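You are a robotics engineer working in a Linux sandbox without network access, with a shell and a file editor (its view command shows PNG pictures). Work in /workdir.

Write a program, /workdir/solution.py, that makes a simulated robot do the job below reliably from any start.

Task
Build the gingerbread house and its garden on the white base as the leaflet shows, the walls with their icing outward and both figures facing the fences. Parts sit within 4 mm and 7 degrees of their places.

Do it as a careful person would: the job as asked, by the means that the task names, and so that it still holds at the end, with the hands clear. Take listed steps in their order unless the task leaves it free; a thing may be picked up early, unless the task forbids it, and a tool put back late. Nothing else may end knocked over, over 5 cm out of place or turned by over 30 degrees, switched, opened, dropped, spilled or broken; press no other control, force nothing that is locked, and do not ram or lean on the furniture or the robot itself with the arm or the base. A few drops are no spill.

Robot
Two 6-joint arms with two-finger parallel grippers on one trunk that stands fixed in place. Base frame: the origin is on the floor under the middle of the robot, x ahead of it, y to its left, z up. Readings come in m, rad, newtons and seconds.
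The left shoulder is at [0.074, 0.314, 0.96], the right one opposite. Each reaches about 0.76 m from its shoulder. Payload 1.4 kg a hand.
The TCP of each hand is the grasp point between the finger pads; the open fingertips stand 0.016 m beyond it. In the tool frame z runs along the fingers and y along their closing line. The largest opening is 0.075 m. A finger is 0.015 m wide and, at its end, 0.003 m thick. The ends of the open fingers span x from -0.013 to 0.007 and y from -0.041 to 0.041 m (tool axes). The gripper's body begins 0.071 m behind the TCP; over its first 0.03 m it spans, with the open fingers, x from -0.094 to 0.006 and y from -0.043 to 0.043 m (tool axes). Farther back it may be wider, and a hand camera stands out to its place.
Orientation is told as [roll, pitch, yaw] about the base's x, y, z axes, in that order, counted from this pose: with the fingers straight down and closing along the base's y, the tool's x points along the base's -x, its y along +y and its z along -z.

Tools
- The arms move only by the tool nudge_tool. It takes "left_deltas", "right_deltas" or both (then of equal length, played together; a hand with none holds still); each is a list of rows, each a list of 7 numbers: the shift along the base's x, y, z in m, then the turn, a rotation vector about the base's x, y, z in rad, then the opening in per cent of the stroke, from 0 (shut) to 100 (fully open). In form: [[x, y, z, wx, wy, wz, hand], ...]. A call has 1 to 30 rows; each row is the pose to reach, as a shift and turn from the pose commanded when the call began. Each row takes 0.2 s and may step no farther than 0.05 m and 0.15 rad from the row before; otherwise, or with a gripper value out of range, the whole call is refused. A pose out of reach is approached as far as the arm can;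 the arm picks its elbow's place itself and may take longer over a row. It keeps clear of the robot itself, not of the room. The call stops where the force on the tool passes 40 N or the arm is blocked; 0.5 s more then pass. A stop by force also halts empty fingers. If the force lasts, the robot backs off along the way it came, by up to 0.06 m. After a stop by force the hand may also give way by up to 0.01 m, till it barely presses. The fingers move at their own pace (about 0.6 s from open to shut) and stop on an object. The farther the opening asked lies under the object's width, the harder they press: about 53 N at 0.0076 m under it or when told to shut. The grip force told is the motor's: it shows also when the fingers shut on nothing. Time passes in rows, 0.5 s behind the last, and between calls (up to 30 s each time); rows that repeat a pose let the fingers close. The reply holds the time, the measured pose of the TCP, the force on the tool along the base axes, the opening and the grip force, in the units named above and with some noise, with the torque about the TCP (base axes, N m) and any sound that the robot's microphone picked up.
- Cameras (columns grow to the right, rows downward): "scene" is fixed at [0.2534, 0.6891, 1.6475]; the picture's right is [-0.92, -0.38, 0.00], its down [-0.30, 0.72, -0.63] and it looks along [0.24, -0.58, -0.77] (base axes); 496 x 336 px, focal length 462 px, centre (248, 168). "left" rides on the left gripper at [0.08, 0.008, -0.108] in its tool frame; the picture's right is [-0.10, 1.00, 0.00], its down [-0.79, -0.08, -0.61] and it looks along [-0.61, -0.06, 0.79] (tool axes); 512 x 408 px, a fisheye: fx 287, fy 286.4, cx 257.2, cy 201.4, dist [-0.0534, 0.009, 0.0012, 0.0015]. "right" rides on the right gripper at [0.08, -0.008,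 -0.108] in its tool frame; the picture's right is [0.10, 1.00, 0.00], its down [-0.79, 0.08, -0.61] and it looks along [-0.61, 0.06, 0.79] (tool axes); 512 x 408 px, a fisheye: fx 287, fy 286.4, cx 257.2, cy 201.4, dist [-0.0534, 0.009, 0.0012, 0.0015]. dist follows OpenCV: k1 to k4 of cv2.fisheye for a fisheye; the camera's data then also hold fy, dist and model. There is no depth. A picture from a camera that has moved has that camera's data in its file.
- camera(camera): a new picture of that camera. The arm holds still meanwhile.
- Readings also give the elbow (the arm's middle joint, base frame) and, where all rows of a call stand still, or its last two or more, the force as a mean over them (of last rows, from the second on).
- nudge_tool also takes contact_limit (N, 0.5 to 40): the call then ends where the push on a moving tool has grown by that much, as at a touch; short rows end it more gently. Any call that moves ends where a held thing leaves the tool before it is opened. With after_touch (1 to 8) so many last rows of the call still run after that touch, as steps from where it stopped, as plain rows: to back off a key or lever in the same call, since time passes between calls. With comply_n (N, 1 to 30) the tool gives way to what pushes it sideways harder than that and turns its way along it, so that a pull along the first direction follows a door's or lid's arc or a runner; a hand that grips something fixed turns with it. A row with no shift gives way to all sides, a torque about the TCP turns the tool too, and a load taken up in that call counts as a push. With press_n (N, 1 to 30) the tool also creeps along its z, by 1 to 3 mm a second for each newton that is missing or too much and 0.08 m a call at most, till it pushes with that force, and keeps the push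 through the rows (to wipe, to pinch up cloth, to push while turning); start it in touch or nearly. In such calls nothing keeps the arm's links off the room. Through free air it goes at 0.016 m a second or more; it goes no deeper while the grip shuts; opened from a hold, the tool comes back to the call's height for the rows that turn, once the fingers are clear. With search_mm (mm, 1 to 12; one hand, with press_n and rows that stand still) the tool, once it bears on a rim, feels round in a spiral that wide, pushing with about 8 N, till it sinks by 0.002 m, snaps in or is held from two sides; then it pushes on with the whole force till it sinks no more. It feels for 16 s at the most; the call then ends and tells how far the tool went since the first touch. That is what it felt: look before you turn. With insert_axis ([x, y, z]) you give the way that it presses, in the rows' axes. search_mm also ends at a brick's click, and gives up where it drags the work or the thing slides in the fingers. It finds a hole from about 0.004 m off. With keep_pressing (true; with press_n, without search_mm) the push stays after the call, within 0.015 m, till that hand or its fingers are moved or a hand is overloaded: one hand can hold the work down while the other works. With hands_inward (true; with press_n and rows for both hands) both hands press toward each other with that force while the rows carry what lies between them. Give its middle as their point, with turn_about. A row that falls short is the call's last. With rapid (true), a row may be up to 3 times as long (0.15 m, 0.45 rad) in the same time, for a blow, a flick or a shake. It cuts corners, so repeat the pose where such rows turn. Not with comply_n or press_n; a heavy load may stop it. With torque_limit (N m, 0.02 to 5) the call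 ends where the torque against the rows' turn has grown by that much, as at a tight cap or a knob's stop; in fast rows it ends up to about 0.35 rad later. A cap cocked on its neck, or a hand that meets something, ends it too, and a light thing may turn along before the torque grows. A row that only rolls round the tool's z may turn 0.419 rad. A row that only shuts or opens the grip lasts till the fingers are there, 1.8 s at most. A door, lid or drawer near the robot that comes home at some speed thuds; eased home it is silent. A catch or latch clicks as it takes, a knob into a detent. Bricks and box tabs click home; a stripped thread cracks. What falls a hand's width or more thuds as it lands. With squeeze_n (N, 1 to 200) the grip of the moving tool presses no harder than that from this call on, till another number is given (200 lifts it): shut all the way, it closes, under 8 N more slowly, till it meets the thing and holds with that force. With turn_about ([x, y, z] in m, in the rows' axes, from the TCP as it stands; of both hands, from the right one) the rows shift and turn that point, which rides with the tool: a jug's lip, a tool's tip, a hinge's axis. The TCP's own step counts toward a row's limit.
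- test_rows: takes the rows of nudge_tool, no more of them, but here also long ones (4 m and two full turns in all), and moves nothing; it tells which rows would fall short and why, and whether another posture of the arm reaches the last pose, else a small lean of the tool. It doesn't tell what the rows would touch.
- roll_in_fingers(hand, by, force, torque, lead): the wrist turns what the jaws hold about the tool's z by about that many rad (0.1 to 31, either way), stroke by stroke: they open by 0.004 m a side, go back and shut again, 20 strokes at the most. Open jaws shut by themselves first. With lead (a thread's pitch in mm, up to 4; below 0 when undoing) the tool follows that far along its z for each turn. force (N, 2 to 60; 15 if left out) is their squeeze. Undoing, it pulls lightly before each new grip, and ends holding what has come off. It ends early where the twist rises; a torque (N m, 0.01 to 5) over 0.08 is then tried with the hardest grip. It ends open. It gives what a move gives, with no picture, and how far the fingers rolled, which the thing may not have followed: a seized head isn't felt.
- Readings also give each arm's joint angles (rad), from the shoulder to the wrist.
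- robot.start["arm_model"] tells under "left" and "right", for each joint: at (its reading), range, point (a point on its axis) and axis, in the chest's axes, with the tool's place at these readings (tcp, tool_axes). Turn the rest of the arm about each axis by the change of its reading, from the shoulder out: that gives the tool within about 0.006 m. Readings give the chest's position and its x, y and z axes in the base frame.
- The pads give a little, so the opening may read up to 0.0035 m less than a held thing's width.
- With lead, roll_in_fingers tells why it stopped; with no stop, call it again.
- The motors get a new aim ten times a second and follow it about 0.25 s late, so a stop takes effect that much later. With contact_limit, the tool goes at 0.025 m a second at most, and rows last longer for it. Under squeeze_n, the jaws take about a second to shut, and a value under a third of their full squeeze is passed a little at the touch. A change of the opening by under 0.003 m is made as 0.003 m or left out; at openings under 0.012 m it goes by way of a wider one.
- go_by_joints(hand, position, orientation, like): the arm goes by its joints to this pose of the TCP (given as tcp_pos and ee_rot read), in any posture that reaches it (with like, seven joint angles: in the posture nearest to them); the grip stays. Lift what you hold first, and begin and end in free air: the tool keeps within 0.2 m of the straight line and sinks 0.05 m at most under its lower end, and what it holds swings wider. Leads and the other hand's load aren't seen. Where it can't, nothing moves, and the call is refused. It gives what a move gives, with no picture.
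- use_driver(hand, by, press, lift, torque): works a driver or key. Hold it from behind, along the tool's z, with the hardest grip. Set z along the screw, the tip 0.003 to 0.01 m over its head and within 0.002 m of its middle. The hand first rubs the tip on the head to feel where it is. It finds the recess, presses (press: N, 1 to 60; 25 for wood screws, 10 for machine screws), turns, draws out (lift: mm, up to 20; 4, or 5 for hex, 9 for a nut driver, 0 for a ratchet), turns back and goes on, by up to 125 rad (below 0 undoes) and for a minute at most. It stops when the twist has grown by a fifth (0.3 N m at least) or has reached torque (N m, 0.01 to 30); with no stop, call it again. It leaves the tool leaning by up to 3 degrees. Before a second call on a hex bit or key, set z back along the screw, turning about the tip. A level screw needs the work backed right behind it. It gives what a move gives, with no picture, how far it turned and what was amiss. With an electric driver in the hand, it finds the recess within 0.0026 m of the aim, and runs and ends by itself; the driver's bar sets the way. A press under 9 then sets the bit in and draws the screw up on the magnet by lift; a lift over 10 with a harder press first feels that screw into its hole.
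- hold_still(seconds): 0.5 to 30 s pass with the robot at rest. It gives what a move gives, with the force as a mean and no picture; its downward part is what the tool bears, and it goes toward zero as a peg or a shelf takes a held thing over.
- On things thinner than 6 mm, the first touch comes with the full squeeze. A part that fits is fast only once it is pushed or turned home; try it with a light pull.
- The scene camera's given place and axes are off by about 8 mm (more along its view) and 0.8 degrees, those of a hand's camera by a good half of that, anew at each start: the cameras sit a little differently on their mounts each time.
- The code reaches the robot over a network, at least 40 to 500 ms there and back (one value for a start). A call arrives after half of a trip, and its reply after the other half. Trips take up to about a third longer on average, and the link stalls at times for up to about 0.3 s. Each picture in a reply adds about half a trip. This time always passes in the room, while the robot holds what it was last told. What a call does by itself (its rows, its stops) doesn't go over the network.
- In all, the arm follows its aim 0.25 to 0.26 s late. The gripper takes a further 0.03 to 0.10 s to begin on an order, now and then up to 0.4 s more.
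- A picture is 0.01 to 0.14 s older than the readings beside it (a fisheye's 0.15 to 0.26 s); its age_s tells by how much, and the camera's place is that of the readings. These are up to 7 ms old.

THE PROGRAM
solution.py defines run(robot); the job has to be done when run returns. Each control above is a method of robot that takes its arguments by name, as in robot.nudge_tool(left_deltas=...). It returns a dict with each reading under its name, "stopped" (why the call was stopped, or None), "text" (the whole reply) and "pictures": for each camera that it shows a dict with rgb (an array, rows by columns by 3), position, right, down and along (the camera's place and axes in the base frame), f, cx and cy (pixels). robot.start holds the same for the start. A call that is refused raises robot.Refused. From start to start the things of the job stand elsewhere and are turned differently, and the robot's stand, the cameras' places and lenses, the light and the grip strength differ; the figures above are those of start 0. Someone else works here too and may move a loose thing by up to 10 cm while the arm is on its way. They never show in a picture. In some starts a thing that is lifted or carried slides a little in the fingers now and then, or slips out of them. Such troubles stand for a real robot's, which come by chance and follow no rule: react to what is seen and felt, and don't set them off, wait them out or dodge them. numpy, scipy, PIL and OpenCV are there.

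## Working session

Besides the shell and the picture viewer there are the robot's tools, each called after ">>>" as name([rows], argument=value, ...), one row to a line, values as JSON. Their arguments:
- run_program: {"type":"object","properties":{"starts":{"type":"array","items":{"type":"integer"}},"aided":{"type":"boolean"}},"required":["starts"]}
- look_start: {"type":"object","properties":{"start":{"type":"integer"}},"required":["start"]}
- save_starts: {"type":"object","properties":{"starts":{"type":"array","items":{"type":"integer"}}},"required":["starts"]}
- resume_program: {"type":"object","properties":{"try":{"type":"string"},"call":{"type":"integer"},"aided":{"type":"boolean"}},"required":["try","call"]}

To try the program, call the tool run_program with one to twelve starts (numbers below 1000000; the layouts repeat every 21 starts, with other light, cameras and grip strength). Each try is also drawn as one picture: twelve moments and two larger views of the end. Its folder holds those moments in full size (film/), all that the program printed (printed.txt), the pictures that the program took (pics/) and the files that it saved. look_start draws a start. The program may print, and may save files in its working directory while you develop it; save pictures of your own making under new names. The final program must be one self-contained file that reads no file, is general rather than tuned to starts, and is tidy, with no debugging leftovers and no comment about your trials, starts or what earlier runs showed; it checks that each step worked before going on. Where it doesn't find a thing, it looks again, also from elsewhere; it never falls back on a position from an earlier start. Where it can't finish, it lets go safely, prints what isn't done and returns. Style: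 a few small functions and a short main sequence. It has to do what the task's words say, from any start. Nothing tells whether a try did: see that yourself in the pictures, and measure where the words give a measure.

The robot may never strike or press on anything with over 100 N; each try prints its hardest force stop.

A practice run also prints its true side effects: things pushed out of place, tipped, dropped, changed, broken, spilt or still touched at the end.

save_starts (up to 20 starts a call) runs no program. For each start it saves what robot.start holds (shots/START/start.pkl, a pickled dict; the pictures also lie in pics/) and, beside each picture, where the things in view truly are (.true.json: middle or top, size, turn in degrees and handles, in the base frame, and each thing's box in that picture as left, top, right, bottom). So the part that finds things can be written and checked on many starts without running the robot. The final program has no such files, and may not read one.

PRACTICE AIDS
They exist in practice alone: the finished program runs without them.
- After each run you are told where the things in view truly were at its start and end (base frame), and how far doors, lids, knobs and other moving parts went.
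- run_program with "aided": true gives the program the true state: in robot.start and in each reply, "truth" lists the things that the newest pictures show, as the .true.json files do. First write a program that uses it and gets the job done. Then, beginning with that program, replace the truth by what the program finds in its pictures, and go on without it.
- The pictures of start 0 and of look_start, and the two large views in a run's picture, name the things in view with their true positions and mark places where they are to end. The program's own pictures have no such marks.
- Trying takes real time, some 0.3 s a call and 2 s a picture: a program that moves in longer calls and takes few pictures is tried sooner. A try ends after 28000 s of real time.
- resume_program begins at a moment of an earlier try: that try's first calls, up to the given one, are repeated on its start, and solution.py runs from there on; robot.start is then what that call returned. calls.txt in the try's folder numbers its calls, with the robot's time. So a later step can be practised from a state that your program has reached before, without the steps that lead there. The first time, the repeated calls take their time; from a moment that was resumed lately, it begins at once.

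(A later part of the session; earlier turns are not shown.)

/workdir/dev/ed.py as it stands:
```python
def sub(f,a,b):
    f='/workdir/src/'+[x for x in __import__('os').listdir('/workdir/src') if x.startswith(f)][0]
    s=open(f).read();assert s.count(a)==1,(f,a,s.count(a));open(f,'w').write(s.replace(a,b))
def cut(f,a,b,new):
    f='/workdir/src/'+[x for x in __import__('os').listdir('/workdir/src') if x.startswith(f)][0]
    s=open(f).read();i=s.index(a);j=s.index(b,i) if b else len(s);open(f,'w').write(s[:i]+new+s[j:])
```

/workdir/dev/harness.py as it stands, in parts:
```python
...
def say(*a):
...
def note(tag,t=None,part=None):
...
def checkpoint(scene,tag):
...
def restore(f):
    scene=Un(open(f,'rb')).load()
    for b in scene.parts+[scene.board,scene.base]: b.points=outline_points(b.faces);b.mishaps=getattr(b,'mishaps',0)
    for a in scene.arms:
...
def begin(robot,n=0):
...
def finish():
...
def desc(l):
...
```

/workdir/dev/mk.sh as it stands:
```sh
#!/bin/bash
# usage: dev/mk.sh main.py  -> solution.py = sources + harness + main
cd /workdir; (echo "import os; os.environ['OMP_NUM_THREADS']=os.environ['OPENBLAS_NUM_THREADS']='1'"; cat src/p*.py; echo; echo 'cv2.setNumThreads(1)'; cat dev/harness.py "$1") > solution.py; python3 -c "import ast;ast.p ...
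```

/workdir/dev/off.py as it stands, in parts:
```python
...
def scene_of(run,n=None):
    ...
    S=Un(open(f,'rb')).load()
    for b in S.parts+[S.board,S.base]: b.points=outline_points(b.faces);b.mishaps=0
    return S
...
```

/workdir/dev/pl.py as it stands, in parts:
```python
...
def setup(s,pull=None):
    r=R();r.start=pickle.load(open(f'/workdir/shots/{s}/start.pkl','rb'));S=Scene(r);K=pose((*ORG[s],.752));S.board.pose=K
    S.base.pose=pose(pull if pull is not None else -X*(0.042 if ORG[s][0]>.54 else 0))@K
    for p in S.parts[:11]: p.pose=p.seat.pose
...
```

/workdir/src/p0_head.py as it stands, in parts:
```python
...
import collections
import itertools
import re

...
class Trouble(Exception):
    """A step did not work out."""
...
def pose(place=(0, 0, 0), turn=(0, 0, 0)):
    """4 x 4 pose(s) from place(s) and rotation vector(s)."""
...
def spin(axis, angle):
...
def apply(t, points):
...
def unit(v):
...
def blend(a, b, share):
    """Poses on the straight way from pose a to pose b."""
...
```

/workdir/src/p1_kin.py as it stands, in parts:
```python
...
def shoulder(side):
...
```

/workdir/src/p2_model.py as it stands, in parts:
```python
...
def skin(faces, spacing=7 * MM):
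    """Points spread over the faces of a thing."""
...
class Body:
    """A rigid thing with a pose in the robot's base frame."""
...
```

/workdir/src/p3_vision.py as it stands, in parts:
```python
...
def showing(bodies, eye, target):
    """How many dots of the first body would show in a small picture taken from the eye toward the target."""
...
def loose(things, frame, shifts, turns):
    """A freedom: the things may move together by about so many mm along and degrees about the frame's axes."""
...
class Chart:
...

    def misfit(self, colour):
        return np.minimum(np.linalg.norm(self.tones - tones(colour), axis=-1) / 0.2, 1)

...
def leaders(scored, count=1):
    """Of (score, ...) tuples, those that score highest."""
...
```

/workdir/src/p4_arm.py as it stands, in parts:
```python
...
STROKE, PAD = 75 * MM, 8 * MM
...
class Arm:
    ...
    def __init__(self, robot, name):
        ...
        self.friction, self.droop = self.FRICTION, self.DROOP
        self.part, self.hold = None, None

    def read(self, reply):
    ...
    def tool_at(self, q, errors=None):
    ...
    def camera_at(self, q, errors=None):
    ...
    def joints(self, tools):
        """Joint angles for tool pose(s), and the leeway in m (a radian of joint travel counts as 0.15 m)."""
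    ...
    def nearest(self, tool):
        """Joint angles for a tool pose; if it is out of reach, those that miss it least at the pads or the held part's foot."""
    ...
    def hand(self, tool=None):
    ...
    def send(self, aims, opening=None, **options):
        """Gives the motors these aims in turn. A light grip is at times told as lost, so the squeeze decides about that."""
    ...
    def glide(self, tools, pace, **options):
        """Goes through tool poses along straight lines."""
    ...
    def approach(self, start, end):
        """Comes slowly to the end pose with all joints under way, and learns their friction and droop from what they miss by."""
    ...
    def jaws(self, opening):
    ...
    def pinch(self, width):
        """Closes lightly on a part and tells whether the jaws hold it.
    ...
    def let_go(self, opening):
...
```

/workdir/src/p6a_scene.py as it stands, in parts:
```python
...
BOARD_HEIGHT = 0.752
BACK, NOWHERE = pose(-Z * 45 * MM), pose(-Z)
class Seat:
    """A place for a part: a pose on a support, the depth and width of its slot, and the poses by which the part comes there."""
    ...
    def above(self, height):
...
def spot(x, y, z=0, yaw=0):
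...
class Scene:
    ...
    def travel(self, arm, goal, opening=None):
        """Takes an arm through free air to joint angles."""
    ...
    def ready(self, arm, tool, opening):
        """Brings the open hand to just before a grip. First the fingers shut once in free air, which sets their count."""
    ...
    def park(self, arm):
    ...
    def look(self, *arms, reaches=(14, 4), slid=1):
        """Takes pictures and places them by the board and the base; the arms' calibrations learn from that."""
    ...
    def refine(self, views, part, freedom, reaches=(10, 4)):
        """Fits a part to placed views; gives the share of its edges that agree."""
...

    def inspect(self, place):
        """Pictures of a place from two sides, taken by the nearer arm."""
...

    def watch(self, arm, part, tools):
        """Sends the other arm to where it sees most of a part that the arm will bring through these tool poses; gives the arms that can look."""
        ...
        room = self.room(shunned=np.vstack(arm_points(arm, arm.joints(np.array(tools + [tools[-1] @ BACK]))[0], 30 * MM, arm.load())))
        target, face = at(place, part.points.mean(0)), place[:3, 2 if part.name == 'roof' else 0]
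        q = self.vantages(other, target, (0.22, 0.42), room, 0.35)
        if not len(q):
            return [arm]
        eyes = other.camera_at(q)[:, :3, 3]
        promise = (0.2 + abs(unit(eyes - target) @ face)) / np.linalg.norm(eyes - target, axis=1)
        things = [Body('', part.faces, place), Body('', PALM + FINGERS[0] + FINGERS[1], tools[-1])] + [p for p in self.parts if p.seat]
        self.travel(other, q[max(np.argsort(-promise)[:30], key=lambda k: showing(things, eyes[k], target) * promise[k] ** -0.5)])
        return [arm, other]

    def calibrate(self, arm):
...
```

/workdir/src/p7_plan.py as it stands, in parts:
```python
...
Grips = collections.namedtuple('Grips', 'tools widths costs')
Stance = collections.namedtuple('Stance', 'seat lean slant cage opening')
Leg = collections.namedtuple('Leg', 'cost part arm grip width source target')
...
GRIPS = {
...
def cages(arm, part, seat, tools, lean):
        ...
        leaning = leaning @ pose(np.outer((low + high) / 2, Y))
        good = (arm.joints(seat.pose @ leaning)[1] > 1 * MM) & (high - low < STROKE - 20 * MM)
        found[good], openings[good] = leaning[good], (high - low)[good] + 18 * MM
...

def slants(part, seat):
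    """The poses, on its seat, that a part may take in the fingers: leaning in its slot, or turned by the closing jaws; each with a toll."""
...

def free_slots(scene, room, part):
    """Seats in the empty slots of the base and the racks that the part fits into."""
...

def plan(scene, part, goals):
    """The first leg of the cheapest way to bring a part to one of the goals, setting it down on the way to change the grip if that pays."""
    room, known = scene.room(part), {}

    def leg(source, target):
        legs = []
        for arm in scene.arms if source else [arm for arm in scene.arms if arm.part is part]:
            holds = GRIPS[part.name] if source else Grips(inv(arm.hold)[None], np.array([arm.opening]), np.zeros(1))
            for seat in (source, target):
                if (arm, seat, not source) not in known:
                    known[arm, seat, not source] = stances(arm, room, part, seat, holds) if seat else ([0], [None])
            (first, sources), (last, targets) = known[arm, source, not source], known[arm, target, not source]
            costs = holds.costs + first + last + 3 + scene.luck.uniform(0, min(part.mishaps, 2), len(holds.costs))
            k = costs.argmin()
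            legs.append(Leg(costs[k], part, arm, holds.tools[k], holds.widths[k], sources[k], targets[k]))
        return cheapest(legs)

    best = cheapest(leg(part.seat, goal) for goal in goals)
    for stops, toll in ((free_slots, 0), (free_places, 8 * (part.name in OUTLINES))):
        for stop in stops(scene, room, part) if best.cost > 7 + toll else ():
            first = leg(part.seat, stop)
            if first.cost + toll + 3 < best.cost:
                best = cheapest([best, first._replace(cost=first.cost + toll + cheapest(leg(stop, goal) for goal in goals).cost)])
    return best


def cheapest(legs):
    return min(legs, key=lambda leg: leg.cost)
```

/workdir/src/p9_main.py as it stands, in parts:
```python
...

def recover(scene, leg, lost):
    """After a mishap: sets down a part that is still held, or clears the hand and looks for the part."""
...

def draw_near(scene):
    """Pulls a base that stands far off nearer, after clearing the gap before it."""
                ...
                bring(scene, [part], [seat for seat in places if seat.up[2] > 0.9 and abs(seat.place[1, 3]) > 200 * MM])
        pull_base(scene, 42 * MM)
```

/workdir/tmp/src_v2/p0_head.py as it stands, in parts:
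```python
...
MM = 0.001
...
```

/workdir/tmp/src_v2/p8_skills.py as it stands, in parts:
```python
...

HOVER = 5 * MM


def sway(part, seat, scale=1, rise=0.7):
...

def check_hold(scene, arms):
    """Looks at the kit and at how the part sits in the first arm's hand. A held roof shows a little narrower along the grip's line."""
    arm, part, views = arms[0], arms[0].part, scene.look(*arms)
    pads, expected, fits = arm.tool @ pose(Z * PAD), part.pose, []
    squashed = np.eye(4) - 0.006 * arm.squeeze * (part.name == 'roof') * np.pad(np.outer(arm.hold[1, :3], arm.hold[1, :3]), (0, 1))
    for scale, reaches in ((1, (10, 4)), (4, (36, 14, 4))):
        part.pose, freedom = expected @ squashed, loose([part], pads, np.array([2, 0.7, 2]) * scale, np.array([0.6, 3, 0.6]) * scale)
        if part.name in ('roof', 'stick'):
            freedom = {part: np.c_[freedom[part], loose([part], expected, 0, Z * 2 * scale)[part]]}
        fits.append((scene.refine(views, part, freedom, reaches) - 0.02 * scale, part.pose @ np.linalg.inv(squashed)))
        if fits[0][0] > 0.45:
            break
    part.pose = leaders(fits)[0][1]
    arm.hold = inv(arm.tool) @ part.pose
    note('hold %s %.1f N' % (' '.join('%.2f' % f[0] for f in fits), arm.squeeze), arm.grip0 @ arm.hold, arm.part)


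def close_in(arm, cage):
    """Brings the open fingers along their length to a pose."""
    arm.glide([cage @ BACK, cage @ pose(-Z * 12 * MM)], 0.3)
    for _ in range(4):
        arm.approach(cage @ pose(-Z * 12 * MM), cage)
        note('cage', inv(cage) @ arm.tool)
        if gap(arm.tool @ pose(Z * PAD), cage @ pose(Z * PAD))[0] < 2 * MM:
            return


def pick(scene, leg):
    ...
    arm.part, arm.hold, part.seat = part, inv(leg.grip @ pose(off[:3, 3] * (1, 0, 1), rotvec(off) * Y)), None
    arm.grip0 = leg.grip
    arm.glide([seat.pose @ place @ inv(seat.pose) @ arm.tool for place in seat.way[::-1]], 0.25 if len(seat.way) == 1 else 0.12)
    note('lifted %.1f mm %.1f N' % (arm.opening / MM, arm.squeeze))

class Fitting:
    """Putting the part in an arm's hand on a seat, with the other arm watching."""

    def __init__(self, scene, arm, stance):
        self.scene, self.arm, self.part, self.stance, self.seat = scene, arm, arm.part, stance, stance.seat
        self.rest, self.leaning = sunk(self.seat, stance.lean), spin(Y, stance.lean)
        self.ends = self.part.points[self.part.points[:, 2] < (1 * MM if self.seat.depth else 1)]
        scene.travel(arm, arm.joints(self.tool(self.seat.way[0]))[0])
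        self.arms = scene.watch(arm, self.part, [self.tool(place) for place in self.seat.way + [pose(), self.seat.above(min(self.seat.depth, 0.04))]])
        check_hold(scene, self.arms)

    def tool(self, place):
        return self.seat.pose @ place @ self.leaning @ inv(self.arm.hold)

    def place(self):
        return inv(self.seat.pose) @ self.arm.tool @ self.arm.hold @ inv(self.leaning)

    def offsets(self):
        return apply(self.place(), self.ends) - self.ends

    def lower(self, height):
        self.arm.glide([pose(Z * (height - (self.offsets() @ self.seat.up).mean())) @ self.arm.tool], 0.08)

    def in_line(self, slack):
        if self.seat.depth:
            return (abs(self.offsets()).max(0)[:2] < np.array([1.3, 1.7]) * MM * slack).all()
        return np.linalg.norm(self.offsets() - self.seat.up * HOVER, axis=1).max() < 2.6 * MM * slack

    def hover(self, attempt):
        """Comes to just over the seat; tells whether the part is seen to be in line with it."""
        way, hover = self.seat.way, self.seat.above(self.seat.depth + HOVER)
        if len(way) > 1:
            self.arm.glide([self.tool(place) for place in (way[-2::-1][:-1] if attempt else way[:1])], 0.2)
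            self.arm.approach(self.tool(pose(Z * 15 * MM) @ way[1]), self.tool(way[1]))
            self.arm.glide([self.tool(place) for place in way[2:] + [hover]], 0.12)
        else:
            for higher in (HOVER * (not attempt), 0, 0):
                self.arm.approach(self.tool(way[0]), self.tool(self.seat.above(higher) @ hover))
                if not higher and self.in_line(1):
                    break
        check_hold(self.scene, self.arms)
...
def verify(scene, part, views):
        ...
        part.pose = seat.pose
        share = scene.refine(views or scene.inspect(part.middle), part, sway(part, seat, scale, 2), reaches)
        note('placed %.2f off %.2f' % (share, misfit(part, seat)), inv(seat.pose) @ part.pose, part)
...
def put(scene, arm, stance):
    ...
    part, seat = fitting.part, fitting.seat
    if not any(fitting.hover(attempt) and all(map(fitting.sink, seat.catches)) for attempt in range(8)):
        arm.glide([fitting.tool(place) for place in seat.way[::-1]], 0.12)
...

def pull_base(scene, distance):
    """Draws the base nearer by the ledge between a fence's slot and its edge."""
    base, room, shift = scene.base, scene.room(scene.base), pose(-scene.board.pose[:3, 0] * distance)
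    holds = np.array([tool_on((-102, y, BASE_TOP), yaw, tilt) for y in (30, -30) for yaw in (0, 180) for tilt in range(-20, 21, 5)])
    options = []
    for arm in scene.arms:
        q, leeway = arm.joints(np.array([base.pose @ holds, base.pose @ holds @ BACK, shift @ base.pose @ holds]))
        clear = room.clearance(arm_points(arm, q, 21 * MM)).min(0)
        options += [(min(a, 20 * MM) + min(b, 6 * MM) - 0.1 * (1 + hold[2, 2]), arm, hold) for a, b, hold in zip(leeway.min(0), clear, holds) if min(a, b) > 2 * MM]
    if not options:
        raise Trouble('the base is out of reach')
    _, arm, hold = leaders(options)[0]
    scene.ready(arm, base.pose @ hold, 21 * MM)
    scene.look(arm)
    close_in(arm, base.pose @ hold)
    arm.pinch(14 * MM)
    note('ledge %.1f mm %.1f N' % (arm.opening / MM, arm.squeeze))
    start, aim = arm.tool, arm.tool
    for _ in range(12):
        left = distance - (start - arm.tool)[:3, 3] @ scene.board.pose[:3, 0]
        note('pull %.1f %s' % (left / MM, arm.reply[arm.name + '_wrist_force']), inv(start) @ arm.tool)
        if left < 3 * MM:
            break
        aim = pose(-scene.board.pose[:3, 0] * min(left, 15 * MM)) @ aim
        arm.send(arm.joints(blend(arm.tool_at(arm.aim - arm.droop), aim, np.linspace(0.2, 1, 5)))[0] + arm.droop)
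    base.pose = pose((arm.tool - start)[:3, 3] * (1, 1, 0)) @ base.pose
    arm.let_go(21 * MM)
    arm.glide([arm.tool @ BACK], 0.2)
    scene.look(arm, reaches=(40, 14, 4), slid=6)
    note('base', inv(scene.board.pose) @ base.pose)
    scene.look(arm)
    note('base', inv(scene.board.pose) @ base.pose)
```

View /workdir/tmp/m.png

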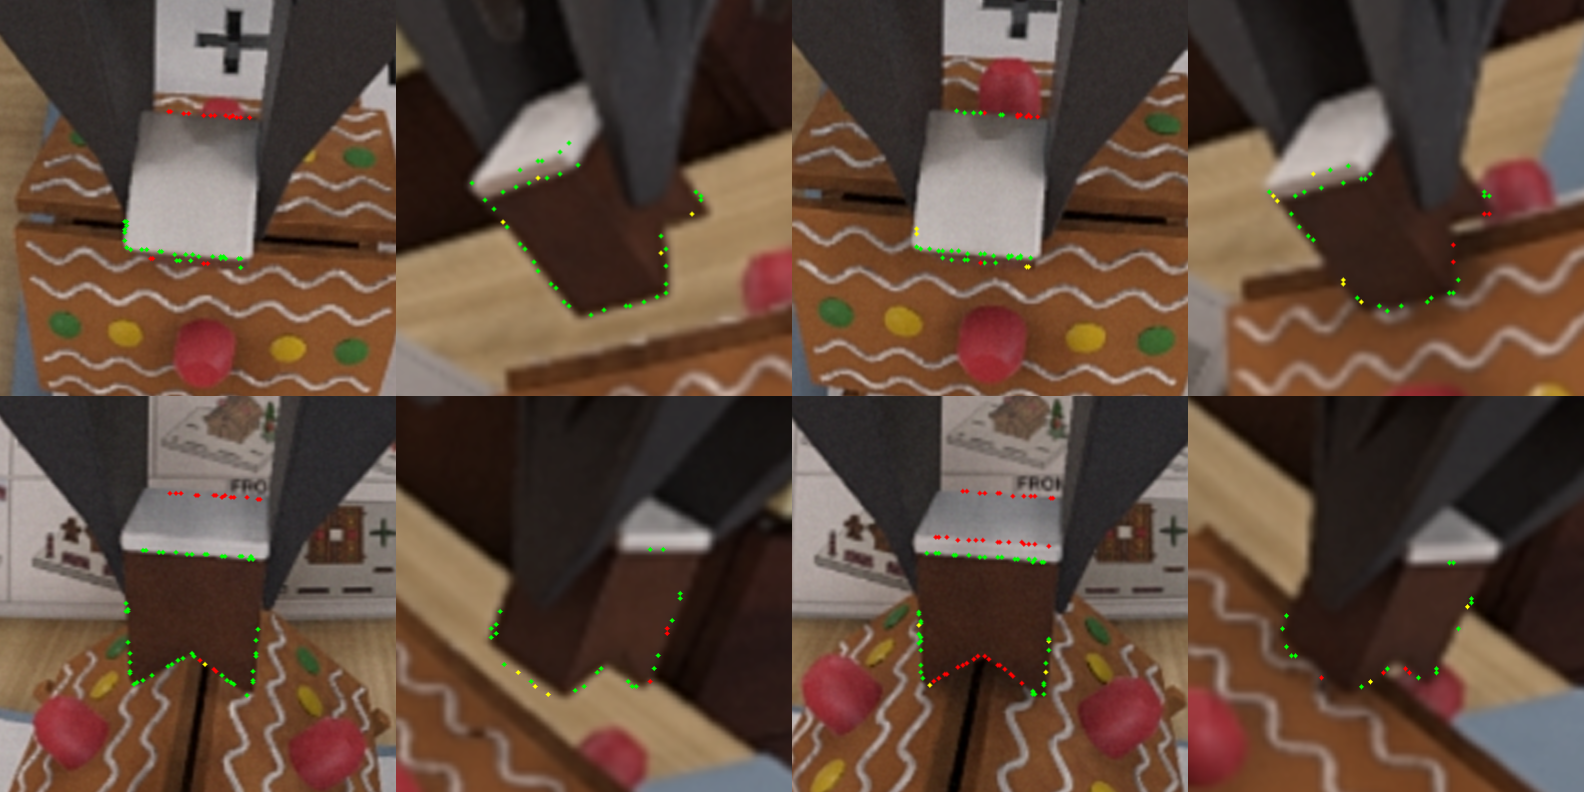

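```bash
cd /workdir; python3 - <<'E'
import sys;sys.path.insert(0,'dev')
from ed import *
sub('p4',"self.part, self.hold = None, None","self.part, self.hold, self.share = None, None, 1")
# ---- planner
sub('p7',"'seat lean slant cage opening'","'cost seat lean slant cage opening'")
cut('p7',"def slants(","def free_slots",'''def slants(part, seat, taking):
    """The poses, on its seat, that a part may take in the fingers: leaning in its slot, or turned by the closing jaws; each with a toll."""
    if part.name in OUTLINES and 0 < seat.depth <= GROOVE * MM:
        return [(lean, seat.above(sunk(seat, lean)) @ spin(Y, lean), (lean / (9 * DEG)) ** 2 + 0.3 * (bool(lean) + taking * (sunk(seat, lean) / MM) ** 2))
                for lean in LEANS]
    middle = pose(part.points.mean(0))
    turns = (0, 10, -10, 20, -20, 30, -30) if part.name == 'chimney' and taking else (0,)
    return [(0, middle @ spin(seat.up, turn * DEG) @ inv(middle), (turn / 12) ** 2) for turn in turns]


def stances(arm, room, part, seat, taking=False, holds=None):
    """For each of the grips (by default, for the present one) how the part is best held at this seat."""
    holds = holds or Grips(inv(arm.hold)[None], np.array([arm.opening]), np.zeros(1))
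    best = [Stance(np.inf, seat, *[None] * 4)] * len(holds.tools)
    for lean, slant, toll in slants(part, seat, taking):
        turned, costs = pose(-seat.up * sunk(seat, lean)) @ slant, np.array([stance.cost for stance in best])
        q, leeway = arm.joints(seat.pose @ np.array([slant] + [place @ turned for place in seat.way])[:, None] @ holds.tools)
        k = np.nonzero((leeway.min(0) > -4 * MM) & (costs > toll + 0.2))[0]
        if not len(k):
            continue
        cage, opening = cages(arm, part, seat, holds.tools[k], lean) if lean else (slant @ holds.tools[k], holds.widths[k] + 20 * MM + 0.035 * gap(slant, pose())[1])
        k, cage, opening = (values[opening < STROKE] for values in (k, cage, opening))
        if not len(k):
            continue
        free, spare = arm.joints(seat.pose @ np.array([cage, cage @ BACK]))
        clear = np.minimum(room.clearance(arm_points(arm, q[:, k], holds.widths[k])).min(0), room.clearance(arm_points(arm, free, opening)).min(0))
        spare = np.minimum(spare.min(0), leeway.min(0)[k])
        cost = toll + np.interp(clear / MM, (1.9, 2, 4, 6, 10), (1e3, 4, 1.5, 0.5, 0)) + np.interp(spare / MM, (-4, -3.9, 0, 4, 12), (1e3, 9, 1.3, 0.4, 0))
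        for i in np.nonzero(cost < np.minimum(costs[k], 100))[0]:
            best[k[i]] = Stance(cost[i], seat, lean, slant, cage[i], opening[i])
    return best


''')
cut('p7',"def plan(","def cheapest",'''def plan(scene, part, goals):
    """The first leg of the cheapest way to bring a part to one of the goals, setting it down on the way to change the grip if that pays."""
    room, holds = scene.room(part), GRIPS[part.name]
    options = functools.cache(lambda arm, seat, taking: stances(arm, room, part, seat, taking, holds))

    def leg(source, target):
        if not source:
            arm = next(arm for arm in scene.arms if arm.part is part)
            stance = stances(arm, room, part, target)[0]
            return Leg(stance.cost + 3 + 4 * part.mishaps * (target in goals), part, arm, inv(arm.hold), arm.opening, None, stance)
        legs = []
        for arm in scene.arms:
            pairs = list(zip(options(arm, source, True), options(arm, target, False)))
            costs = holds.costs + [a.cost + b.cost + 3 for a, b in pairs] + scene.luck.uniform(0, min(part.mishaps, 2), len(pairs))
            k = costs.argmin()
            legs.append(Leg(costs[k], part, arm, holds.tools[k], holds.widths[k], *pairs[k]))
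        return cheapest(legs)

    best = cheapest(leg(part.seat, goal) for goal in goals)
    for stops, toll in ((free_slots, 0), (free_places, 8 * (part.name in OUTLINES))):
        for stop in stops(scene, room, part) if best.cost > 7 + toll else ():
            first = leg(part.seat, stop)
            if first.cost + toll + 3 < best.cost:
                best = cheapest([best, first._replace(cost=first.cost + toll + cheapest(leg(stop, goal) for goal in goals).cost)])
    return best


''')
sub('p0',"import itertools\n","import functools\nimport itertools\n")
sub('p7',"good = (arm.joints(seat.pose @ leaning)[1] > 1 * MM)","good = (arm.joints(seat.pose @ leaning)[1] > (1 * MM if more < 20 * DEG else -4 * MM))")
# ---- watcher
sub('p6a','''        target, face = at(place, part.points.mean(0)), place[:3, 2 if part.name == 'roof' else 0]
        q = self.vantages(other, target, (0.22, 0.42), room, 0.35)
        if not len(q):
            return [arm]
        eyes = other.camera_at(q)[:, :3, 3]
        promise = (0.2 + abs(unit(eyes - target) @ face)) / np.linalg.norm(eyes - target, axis=1)
        things = [Body('', part.faces, place), Body('', PALM + FINGERS[0] + FINGERS[1], tools[-1])] + [p for p in self.parts if p.seat]
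        self.travel(other, q[max(np.argsort(-promise)[:30], key=lambda k: showing(things, eyes[k], target) * promise[k] ** -0.5)])
        return [arm, other]
''','''        there = Body(part.name, part.faces, place)
        q = self.vantages(other, there.middle, (0.22, 0.42), room, 0.35)
        if not len(q):
            return [arm]
        self.travel(other, q[self.clearest(other.camera_at(q)[:, :3, 3], there, arm.hand(tools[-1]))])
        return [arm, other]

    def clearest(self, eyes, part, more=()):
        """Which of the eyes sees most of a part."""
        facing = abs(unit(eyes - part.middle) @ part.pose[:3, 2 if part.name == 'roof' else 0]) * (part.name not in ('chimney', 'stick'))
        promise = (0.2 + facing) / np.linalg.norm(eyes - part.middle, axis=1) * self.luck.uniform(0.7, 1, len(eyes))
        things = [part, *more] + [other for other in self.parts if other.seat and other is not part]
        return max(np.argsort(-promise)[:30], key=lambda k: showing(things, eyes[k], part.middle) * np.linalg.norm(eyes[k] - part.middle) ** 0.5)
''')
cut('p6a',"    def inspect(","    def watch(",'''    def inspect(self, place, part=None):
        """Pictures of a place from two sides, taken by the nearer arm; the first is from above, or where the part that is there shows best."""
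        arm, views = self.arms[int(place[1] < 0)], []
        self.park(self.other(arm))
        for far, dip in ((0.27, 0.65), (0.34, 0.45), (0.5, 0.3)):
            q = self.vantages(arm, place, (far - 0.09, far), self.room(), min(dip, 0.4) if part else dip)
            if len(q) > 10:
                break
        else:
            return views
        eyes = arm.camera_at(q)[:, :3, 3]
        sides = unit(eyes - place)
        first = self.clearest(eyes, part) if part else np.argmax(sides[:, 2] - 0.1 * abs(q - arm.q).max(1))
        for k in first, np.argmax(np.linalg.norm(sides - sides[first], axis=1) - 0.15 * abs(q - q[first]).max(1)):
            self.travel(arm, q[k], 40 * MM)
            views += self.look(arm)
        return views

''')
sub('p6b',"scene.inspect(part.middle), part","scene.inspect(part.middle, part), part")
# ---- skills
cut('p8',"def check_hold(","def close_in",'''def check_hold(scene, arms):
    """Looks at the kit and at how the part sits in the first arm's hand; where that fits worse than before, it may have slid or swung."""
    arm, part, views = arms[0], arms[0].part, scene.look(*arms)
    pads, expected = arm.tool @ pose(Z * PAD), part.pose
    down = unit(pads[:3, 1] * pads[2, 1] - Z) * MM
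    # A held roof shows a little narrower along the grip's line.
    squashed = np.eye(4) - 0.006 * arm.squeeze * (part.name == 'roof') * np.pad(np.outer(arm.hold[1, :3], arm.hold[1, :3]), (0, 1))

    def fitted(start, scale, reaches):
        part.pose, freedom = start @ squashed, loose([part], pads, np.array([2, 0.7, 2]) * scale, np.array([0.6, 3, 0.6]) * scale)
        if part.name == 'roof':
            freedom = {part: np.c_[freedom[part], loose([part], start, 0, Z * 2 * scale)[part]]}
        return scene.refine(views, part, freedom, reaches), part.pose @ np.linalg.inv(squashed)

    share, place = fitted(expected, 1, (10, 4))
    tag = '%.2f' % share
    if share < max(0.45, arm.share - 0.12):
        other = leaders([fitted(expected, 4, (36, 14, 4))] + [fitted(pose(down * slide) @ expected, 1, (16, 8, 4)) for slide in (-7, 7, 14, 21)])[0]
        tag += ' %.2f' % other[0]
        if other[0] > share + 0.1:
            share, place = leaders([other, fitted(other[1], 1, (10, 4))])[0]
    part.pose = place if share > 0.3 else expected
    arm.hold, arm.share = inv(arm.tool) @ part.pose, share
    note('hold %s %.1f N' % (tag, arm.squeeze), arm.grip0 @ arm.hold, arm.part)


''')
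sub('p8',"    arm.grip0 = leg.grip\n","    arm.grip0, arm.share = leg.grip, 1\n")
cut('p8',"class Fitting","def misfit",'''class Fitting:
    """Putting the part in an arm's hand on a seat, with the other arm watching."""

    def __init__(self, scene, arm, stance):
        self.scene, self.arm, self.part, self.stance, self.seat = scene, arm, arm.part, stance, stance.seat
        scene.travel(arm, arm.nearest(self.tool(self.seat.way[0])))
        self.arms = scene.watch(arm, self.part, [self.tool(place) for place in self.seat.way + [pose(), self.seat.above(min(self.seat.depth, 0.04))]])
        check_hold(scene, self.arms)
        self.stance = stances(arm, scene.room(), self.part, self.seat)[0]
        say('  stance %.1f > %.1f lean %s' % (stance.cost, self.stance.cost, self.stance.lean and round(self.stance.lean / DEG)))
        if self.stance.cost > stance.cost + 6:
            raise Trouble(f'the {self.part.name} has shifted in the fingers')
        self.rest, self.misses = sunk(self.seat, self.stance.lean), 0

    def tool(self, place):
        return self.seat.pose @ place @ spin(Y, self.stance.lean) @ inv(self.arm.hold)

    def place(self):
        return inv(self.seat.pose) @ self.arm.tool @ self.arm.hold @ spin(Y, -self.stance.lean)

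    def offsets(self, aim=pose()):
        ends = self.part.foot if self.seat.depth else self.part.points
        return apply(self.place(), ends) - apply(aim, ends)

    def lower(self, height, *strokes):
        """Brings the part straight to a height over its seat, and there makes strokes of so many mm along the seat's x and y."""
        start = pose(Z * (height - (self.offsets() @ self.seat.up).mean())) @ self.arm.tool
        self.arm.glide([start] + [pose(self.seat.pose[:3, :2] @ stroke * MM) @ start for stroke in strokes], 0.08)

    def in_line(self, aim, slack):
        if self.seat.depth:
            return (abs(self.offsets(aim)).max(0)[:2] < np.array([1.3, 1.7]) * MM * slack).all()
        return np.linalg.norm(self.offsets(aim), axis=1).max() < 2.2 * MM * slack

    def hover(self, attempt):
        """Comes to just over the seat, after misses a little to one side; tells whether the part is seen to be in line."""
        way, aim = self.seat.way, spot(*NUDGES[self.misses % len(NUDGES)]) @ self.seat.above(self.seat.depth + HOVER)
        if len(way) > 1:
            self.arm.glide([self.tool(place) for place in (way[-2::-1][:-1] if attempt else way[:1])], 0.2)
            self.arm.approach(self.tool(pose(Z * 15 * MM) @ way[1]), self.tool(way[1]))
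            self.arm.glide([self.tool(place) for place in way[2:] + [aim]], 0.12)
        else:
            for higher in (HOVER * (not attempt), 0, 0):
                self.arm.approach(self.tool(way[0]), self.tool(self.seat.above(higher) @ aim))
                if not higher and self.in_line(aim, 1):
                    break
        check_hold(self.scene, self.arms)
        note('hover', self.place())
        return self.in_line(aim, 1 + attempt / 6)

    def sink(self, catch):
        """Lowers the part past a height where it may catch. Dragged over the slot under a light push, its foot drops in."""
        side = np.sign(self.stance.lean or -self.offsets()[:, 0].mean())
        toe_in = [(10 * side, 0)] * (abs(self.stance.lean) > 8 * DEG)
        for strokes in (toe_in, [(9 * side, 0), (-9 * side, 0)], [(0, 5), (0, -5)]):
            if strokes:
                self.lower(catch - 3 * MM, *strokes, (0, 0))
            self.lower(max(self.rest - 3 * MM, catch - 8 * MM))
            check_hold(self.scene, self.arms)
            note('down', self.place())
            x, _, z = self.offsets().T
            if z.max() < catch - 4 * MM or z.max() < self.rest + 2 * MM and abs(x.mean()) < 1.8 * MM:
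                return True
        self.misses += 1
        return False

    def release(self):
        """Lets go; the open fingers push a leaning plate upright, so that it slides home."""
        self.lower(self.rest - 0.5 * MM * (not self.seat.depth))
        note('home', self.place())
        self.arm.let_go(self.stance.opening)
        self.part.seat, self.part.pose = self.seat, self.seat.pose
        if self.stance.lean:
            self.arm.glide([self.seat.pose @ self.stance.cage], 0.12)
            self.arm.jaws(self.stance.opening - 12 * MM)
            self.arm.jaws(self.stance.opening)
        self.arm.glide([self.arm.tool @ BACK], 0.3)


''')
sub('p8',"HOVER = 5 * MM\n","HOVER = 5 * MM\nNUDGES = [(0, 0), (0, 0), (2, 0), (-2, 0), (0, 2), (0, -2)]\n")
sub('p8',"views or scene.inspect(part.middle), part","views or scene.inspect(part.middle, part), part")
sub('p8',"for attempt in range(8)):","for attempt in range(10)):")
cut('p8',"def pull_base",None,'''def pull_base(scene, distance):
    """Draws the base nearer by the ledge between a fence's slot and its edge."""
    base, room, inward = scene.base, scene.room(scene.base), -scene.board.pose[:3, 0]
    holds = np.array([tool_on((-105.5, y, BASE_TOP), yaw, tilt) for y in (30, -30) for yaw in (0, 180) for tilt in range(-20, 21, 5)])
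    options, opening = [], 28 * MM
    for arm in scene.arms:
        q, leeway = arm.joints(np.array([base.pose @ holds, base.pose @ holds @ BACK, pose(inward * distance) @ base.pose @ holds]))
        clear = room.clearance(arm_points(arm, q, 21 * MM)).min(0)
        options += [(min(a, 20 * MM) + min(b, 6 * MM) - 0.1 * (1 + hold[2, 2]), arm, hold) for a, b, hold in zip(leeway.min(0), clear, holds) if min(a, b) > 2 * MM]
    if not options:
        raise Trouble('the base is out of reach')
    _, arm, hold = leaders(options)[0]
    scene.ready(arm, base.pose @ hold, opening)
    for shift in (0, 0, 2.5, -2.5, 0):
        scene.look(arm)
        close_in(arm, base.pose @ spot(shift, 0, 13) @ hold)
        arm.glide([pose(-Z * 14 * MM) @ arm.tool], 0.08)
        note('ledge', inv(base.pose @ hold) @ arm.tool)
        if (arm.tool - base.pose @ hold)[2, 3] < 3 * MM:
            break
    start = aim = arm.tool
    if arm.pinch(14 * MM):
        start = aim = arm.tool
        for _ in range(16):
            left = distance - (arm.tool - start)[:3, 3] @ inward
            note('pull %.1f %s' % (left / MM, arm.reply[arm.name + '_wrist_force']), inv(start) @ arm.tool)
            if left < 1.5 * MM or gap(aim, arm.tool)[0] > 60 * MM:
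                break
            aim = pose(inward * min(0.8 * left, 15 * MM)) @ aim
            arm.send(arm.joints(blend(arm.tool_at(arm.aim - arm.droop), aim, np.linspace(0.2, 1, 5)))[0] + arm.droop)
    base.pose = pose((arm.tool - start)[:3, 3] * (1, 1, 0)) @ base.pose
    arm.send([arm.q + arm.droop])
    arm.let_go(21 * MM)
    arm.glide([arm.tool @ BACK], 0.2)
    scene.look(arm, reaches=(40, 14, 4), slid=6)
    scene.look(arm)
    note('base', inv(scene.board.pose) @ base.pose)


def drag(scene, part):
    """Draws a part that lies out of reach nearer, with the shut fingertips on its top."""
    arm, room, others = scene.arms[int(part.middle[1] < 0)], scene.room(), scene.room(part)
    points, inward = apply(part.pose, skin(part.faces)), unit((shoulder(arm.side) - part.middle) * (1, 1, 0))
    ways = [at(spin(Z, turn * DEG), inward) * 50 * MM for turn in (0, 20, -20, 40, -40, 60, -60)]
    way = min(ways, key=lambda way: (others.height(points + way, 4 * MM) > BOARD_HEIGHT + 5 * MM).sum())
    spots = part.middle + 0.7 * (points - part.middle)
    spots[:, 2] = room.height(spots)
    spots = spots[room.height(spots, 6 * MM) < spots[:, 2] + 3 * MM]
    spots = scene.luck.choice(spots[np.argsort(-spots @ unit(way))[:max(3, len(spots) // 8)]], 4000)
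    tilts = np.outer(scene.luck.uniform(0.3, 1.15, 4000), np.cross(Z, inward)) + scene.luck.normal(0, 0.15, (4000, 3))
    tools = pose(spots, tilts) @ spin(Z, scene.luck.uniform(-2.2, 2.2, 4000)) @ FINGERS_DOWN @ pose(-Z * 15 * MM)
    q, leeway = arm.joints(pose(np.array([Z * 25 * MM, Z * 5 * MM, way + Z * 5 * MM]))[:, None] @ tools)
    k = np.nonzero(leeway.min(0) > 0)[0][:300]
    hands = arm_points(arm, q[:, k], 0).reshape(3, len(k), -1, 3) - Z * 5 * MM if len(k) else None
    raise NotImplementedError
''')
# ---- main
cut('p9',"def recover(","def draw_near",'''def recover(scene, leg):
    """After a part was missed or lost: clears the hand and looks for the part."""
    arm, part = leg.arm, leg.part
    if arm.part:
        part.pose = arm.tool @ arm.hold
        arm.let_go(leg.width + 20 * MM)
    arm.glide([arm.tool @ BACK], 0.2)
    find(scene, part, [stance.seat for stance in (leg.source, leg.target) if stance])


def bring(scene, parts, goals):
    """Brings the handiest of the parts to one of the goals, in as many legs as it takes."""
    for _ in range(10):
        leg = cheapest(plan(scene, part, goals) for part in parts)
        if leg.cost == np.inf:
            raise Trouble(f'no arm can bring the {leg.part.name} to its place')
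        say(leg.part.name, desc(leg))
        parts = [leg.part]
        try:
            if leg.source:
                pick(scene, leg)
            put(scene, leg.arm, leg.target)
        except Trouble as trouble:
            say('MISHAP', trouble)
            leg.part.mishaps += 1
            if isinstance(trouble, Lost) or not leg.arm.part:
                recover(scene, leg)
        checkpoint(scene, 'put')
        if leg.part.seat in goals:
            return leg.part
    raise Trouble(f'the {parts[0].name} could not be brought to its place')


''')
sub('p9',"pull_base(scene, 42 * MM)","pull_base(scene, 50 * MM)")
E
sed -i "s/b.points=outline_points(b.faces);b.mishaps=getattr(b,'mishaps',0)/b.points=outline_points(b.faces);b.mishaps=getattr(b,'mishaps',0);b.foot=b.points[b.points[:,2]<1*MM]/" dev/harness.py
sed -i "s/b.points=outline_points(b.faces);b.mishaps=0/b.points=outline_points(b.faces);b.mishaps=0;b.foot=b.points[b.points[:,2]<1*MM]/" dev/off.py
sed -i "s/-X\*(0.042 if/-X*(0.046 if/" dev/pl.py
(python3 tmp/t2.py 0 5 9 3 8 15 2 > tmp/a.txt 2>&1 & python3 tmp/t2.py 13 16 12 17 14 11 1 > tmp/b.txt 2>&1; wait); cat tmp/a.txt tmp/b.txt; grep -h CHECK runs/036_start219/out.txt | head -4
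```

```text
0 (0.61, 0.05) 79s gab:l11.0 t20 L-15/18 gab:l10.8 t29 L-21/-6 wal:l5.3 t39  wal:l5.2 t39 L-6/-3 roo:r6.1 t15 >[-76. -48.] chi:l7.6 t43  fig:l6.6 t20 L0/-15
5 (0.61, 0) 106s gab:l13.7 t20 L-18/21 gab:l10.8 t39 L-21/-3 wal:l12.9 t39 L0/18 wal:l5.9 t39 L-9/-3 roo:r6.3 t15 >[ -52. -112.] chi:r6.9 t12 >[-92.   0.] fig:r5.3 t39 L-9/0
9 (0.61, -0.1) 108s gab:l18.5 t59 L-9/-3>[-14.   0.] gab:r12.5 t9 L-3/24 gab:l10.3 t59 L-21/0 wal:l10.4 t9 >[-90. 245.] wal:r7.4 t39 L12/-3 wal:l10.7 t29 >[-90. 245.] wal:r7.4 t39 L-12/-3 roo:r6.2 t15 >[-76.  96.]
3 (0.56, -0.05) 86s gab:l10.0 t20 L-15/12 gab:l5.6 t39 L-12/0 wal:l10.2 t9 >[-90. 245.] wal:r7.2 t39 L12/-3 wal:l5.3 t29 L-3/-6 roo:r5.1 t48  chi:r5.0 t43 
8 (0.56, 0) 58s gab:l7.5 t29 L-12/9 gab:l5.8 t29 L-12/0 wal:l4.7 t39 L0/-3 roo:r6.0 t3 >[-68.   0.]
15 (0.51, 0.1) 52s FAIL chimney
2 (0.46, -0.1) 64s gab:l6.3 t9 >[ 20. 245.] wal:l6.2 t0 >[-90. 245.] chi:r14.0 t128 >[ -13. -118.] chi:r4.8 t76 
13 (0.61, 0.05) 75s gab:l11.0 t20 L-15/18 gab:l10.8 t29 L-21/-6 wal:l5.3 t39  wal:l5.2 t39 L-6/-3 roo:r6.1 t15 >[-76. -48.] roo:r7.0 t48 >[ -12. -296.] chi:l5.9 t43  fig:l6.6 t20 L0/-15
16 (0.61, 0) 109s gab:l13.7 t20 L-18/21 gab:l10.8 t39 L-21/-3 wal:l12.9 t39 L0/18 wal:l5.9 t39 L-9/-3 roo:r6.3 t15 >[ -52. -112.] FAIL roof chi:r6.4 t0 >[ -84. -136.] fig:r5.3 t39 L-9/0
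12 (0.56, -0.05) 86s gab:l10.0 t20 L-15/12 gab:l5.6 t39 L-12/0 wal:l10.2 t9 >[-90. 245.] wal:r7.2 t39 L12/-3 wal:l5.3 t29 L-3/-6 FAIL chimney
17 (0.56, 0) 73s gab:l7.5 t29 L-12/9 gab:l5.8 t29 L-12/0 wal:l4.7 t39 L0/-3 roo:r6.0 t3 >[-68.   0.] chi:r5.4 t36 
14 (0.51, 0) 84s gab:l5.6 t29 L-6/9 wal:l4.6 t39 L0/-3 roo:r6.0 t3 >[-68.   0.] chi:r6.5 t0 >[ -28. -296.]
11 (0.46, 0) 49s 
1 (0.51, -0.1) 61s gab:l7.9 t0 >[ 20. 245.] wal:l6.9 t0 >[-90. 245.] wal:r5.3 t39 L-3/-3
[28] CHECKPOINT calibrated real 92 cpu 11 clock 92
[40] CHECKPOINT found real 151 cpu 23 clock 128
[58] CHECKPOINT near real 210 cpu 25 clock 171
[89] CHECKPOINT put real 341 cpu 39 clock 251
```

```bash
cd /workdir; python3 - <<'E'
import sys;sys.path.insert(0,'dev')
from ed import *
cut('p8',"    q, leeway = arm.joints(pose(np.array([Z * 25 * MM",None,'''    q, leeway = arm.joints(pose(np.array([0 * way, way, Z * 25 * MM]))[:, None] @ tools)
    k = np.nonzero(leeway.min(0) > 0)[0][:400]
    hands = arm_points(arm, q[0, k], 0) if len(k) else np.zeros((0, 1, 3))
    clear = room.clearance(hands + Z * (7 * MM - 0.12 * np.linalg.norm(hands - spots[k, None], axis=-1, keepdims=True)))
    if not (clear > 2 * MM).any():
        raise Trouble(f'the {part.name} is out of reach')
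    tool = tools[k[np.argmax(np.minimum(clear, 4 * MM) * 20 + np.minimum(leeway.min(0)[k], 20 * MM) - 0.01 * tools[k, 2, 2])]]
    say('drag', (inv(part.pose) @ tool @ pose(Z * 15 * MM))[:3, 3] / MM, way / MM, 'tilt %.0f' % np.degrees(np.arccos(-tool[2, 2])), arm.joints(tool))
    scene.ready(arm, pose(Z * 12 * MM) @ tool, 0)
    close_in(arm, pose(Z * 12 * MM) @ tool)
    for depth in range(5, 26, 4):
        aim = pose(-Z * depth * MM) @ tool
        arm.glide([aim], 0.08)
        note('press %s' % arm.reply[arm.name + '_wrist_force'], arm.tool @ inv(aim @ inv(pose((aim - arm.tool)[:3, 3] * 0))) * 0 + pose((arm.tool - aim)[:3, 3]))
        if (arm.tool - aim)[2, 3] > 4 * MM:
            break
    arm.glide([aim, pose(way) @ aim], 0.1)
    note('dragged %s' % arm.reply[arm.name + '_wrist_force'], pose((arm.tool - aim)[:3, 3]))
    arm.glide([pose(Z * 30 * MM) @ arm.tool], 0.2)
    part.pose = pose(way / 2) @ part.pose
    find(scene, part)
''')
sub('p9','''        if leg.cost == np.inf:
            raise Trouble(f'no arm can bring the {leg.part.name} to its place')
''','''        if leg.cost == np.inf:
            if not leg.part.seat or leg.part.seat.depth or leg.part.middle[0] < 0.55:
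                raise Trouble(f'no arm can bring the {leg.part.name} to its place')
            drag(scene, leg.part)
            continue
''')
E
cat > tmp/t4.py <<'E'
exec(open('/workdir/dev/pl.py').read())
def cat(*G): return Grips(*[np.concatenate(x) for x in zip(*G)])
G0=GRIPS['chimney']
G1=cat(grips('chimney',[((0,y,z),0.5) for y in(-8,0,8) for z in (14,25,32)],{0:26,180:26},176,4),grips('chimney',[((x,0,z),0.5) for x in(-7,0,7) for z in (14,25,32)],{90:30,270:30},176,4))
for s,dx,dy in((15,0,0),(15,-.012,0),(12,0,0),(12,-.017,0),(12,-.017,-.05)):
    S=setup(s);p=S.parts[13];p.pose=pose((dx,dy,0))@p.pose;p.seat=Seat(S.board,inv(S.board.pose)@p.pose);goals=leaflet(S.base)[6][1]
    for k,r in enumerate(S.parts[11:13]): r.seat=leaflet(S.base)[4+k][1][0];r.pose=r.seat.pose
    room=S.room(p)
    for G in(G0,G1):
        c=np.array([x.cost for x in stances(S.arms[1],room,p,p.seat,True,G)]);k=c.argmin();t=p.pose@G.tools[k]
        print(s,p.middle*1e3,len(c),(c<99).sum(),'%.1f'%c[k],at(G.tools[k],Z*PAD)*1e3,'tilt %.0f'%np.degrees(np.arccos(-t[2,2])))
E
python3 tmp/t4.py; cat > dev/m8.py <<'E'
def run(robot):
    robot=begin(robot)
    try:
        S=Scene(robot);survey(S);checkpoint(S,'found')
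        for p in S.parts[11:]: note('FOUND '+p.name,inv(S.board.pose)@p.pose,p)
        far=max(S.parts[11:],key=lambda p:p.middle[0])
        near=min(S.parts[11:13],key=lambda p:p.middle[0])
        if far.name=='roof':
            bring(S,[near],[s for s in free_places(S,S.room(near),near) if s.support is S.base])
        for _ in range(2):
            drag(S,far);note('AFTER',inv(S.board.pose)@far.pose,far);checkpoint(S,'dragged')
        for a in S.arms: S.park(a)
    except Exception: say(traceback.format_exc())
    finally: finish()
E
dev/mk.sh dev/m8.py
```

```text
15 [685. -91. 753.] 356 0 inf [ 0.  0. 25.] tilt 90
15 [685. -91. 753.] 3204 0 inf [ 0. -8. 14.] tilt 90
15 [673. -91. 753.] 356 0 inf [ 0.  0. 25.] tilt 90
15 [673. -91. 753.] 3204 0 inf [ 0. -8. 14.] tilt 90
12 [ 734. -185.  753.] 356 0 inf [ 0.  0. 25.] tilt 90
12 [ 734. -185.  753.] 3204 1 7.0 [-7.  0. 14.] tilt 46
12 [ 717. -185.  753.] 356 0 inf [ 0.  0. 25.] tilt 90
12 [ 717. -185.  753.] 3204 2 4.5 [-7.  0. 25.] tilt 46
12 [ 717. -235.  753.] 356 1 6.1 [ 0.  0. 25.] tilt 42
12 [ 717. -235.  753.] 3204 7 0.8 [-7.  0. 25.] tilt 46
```

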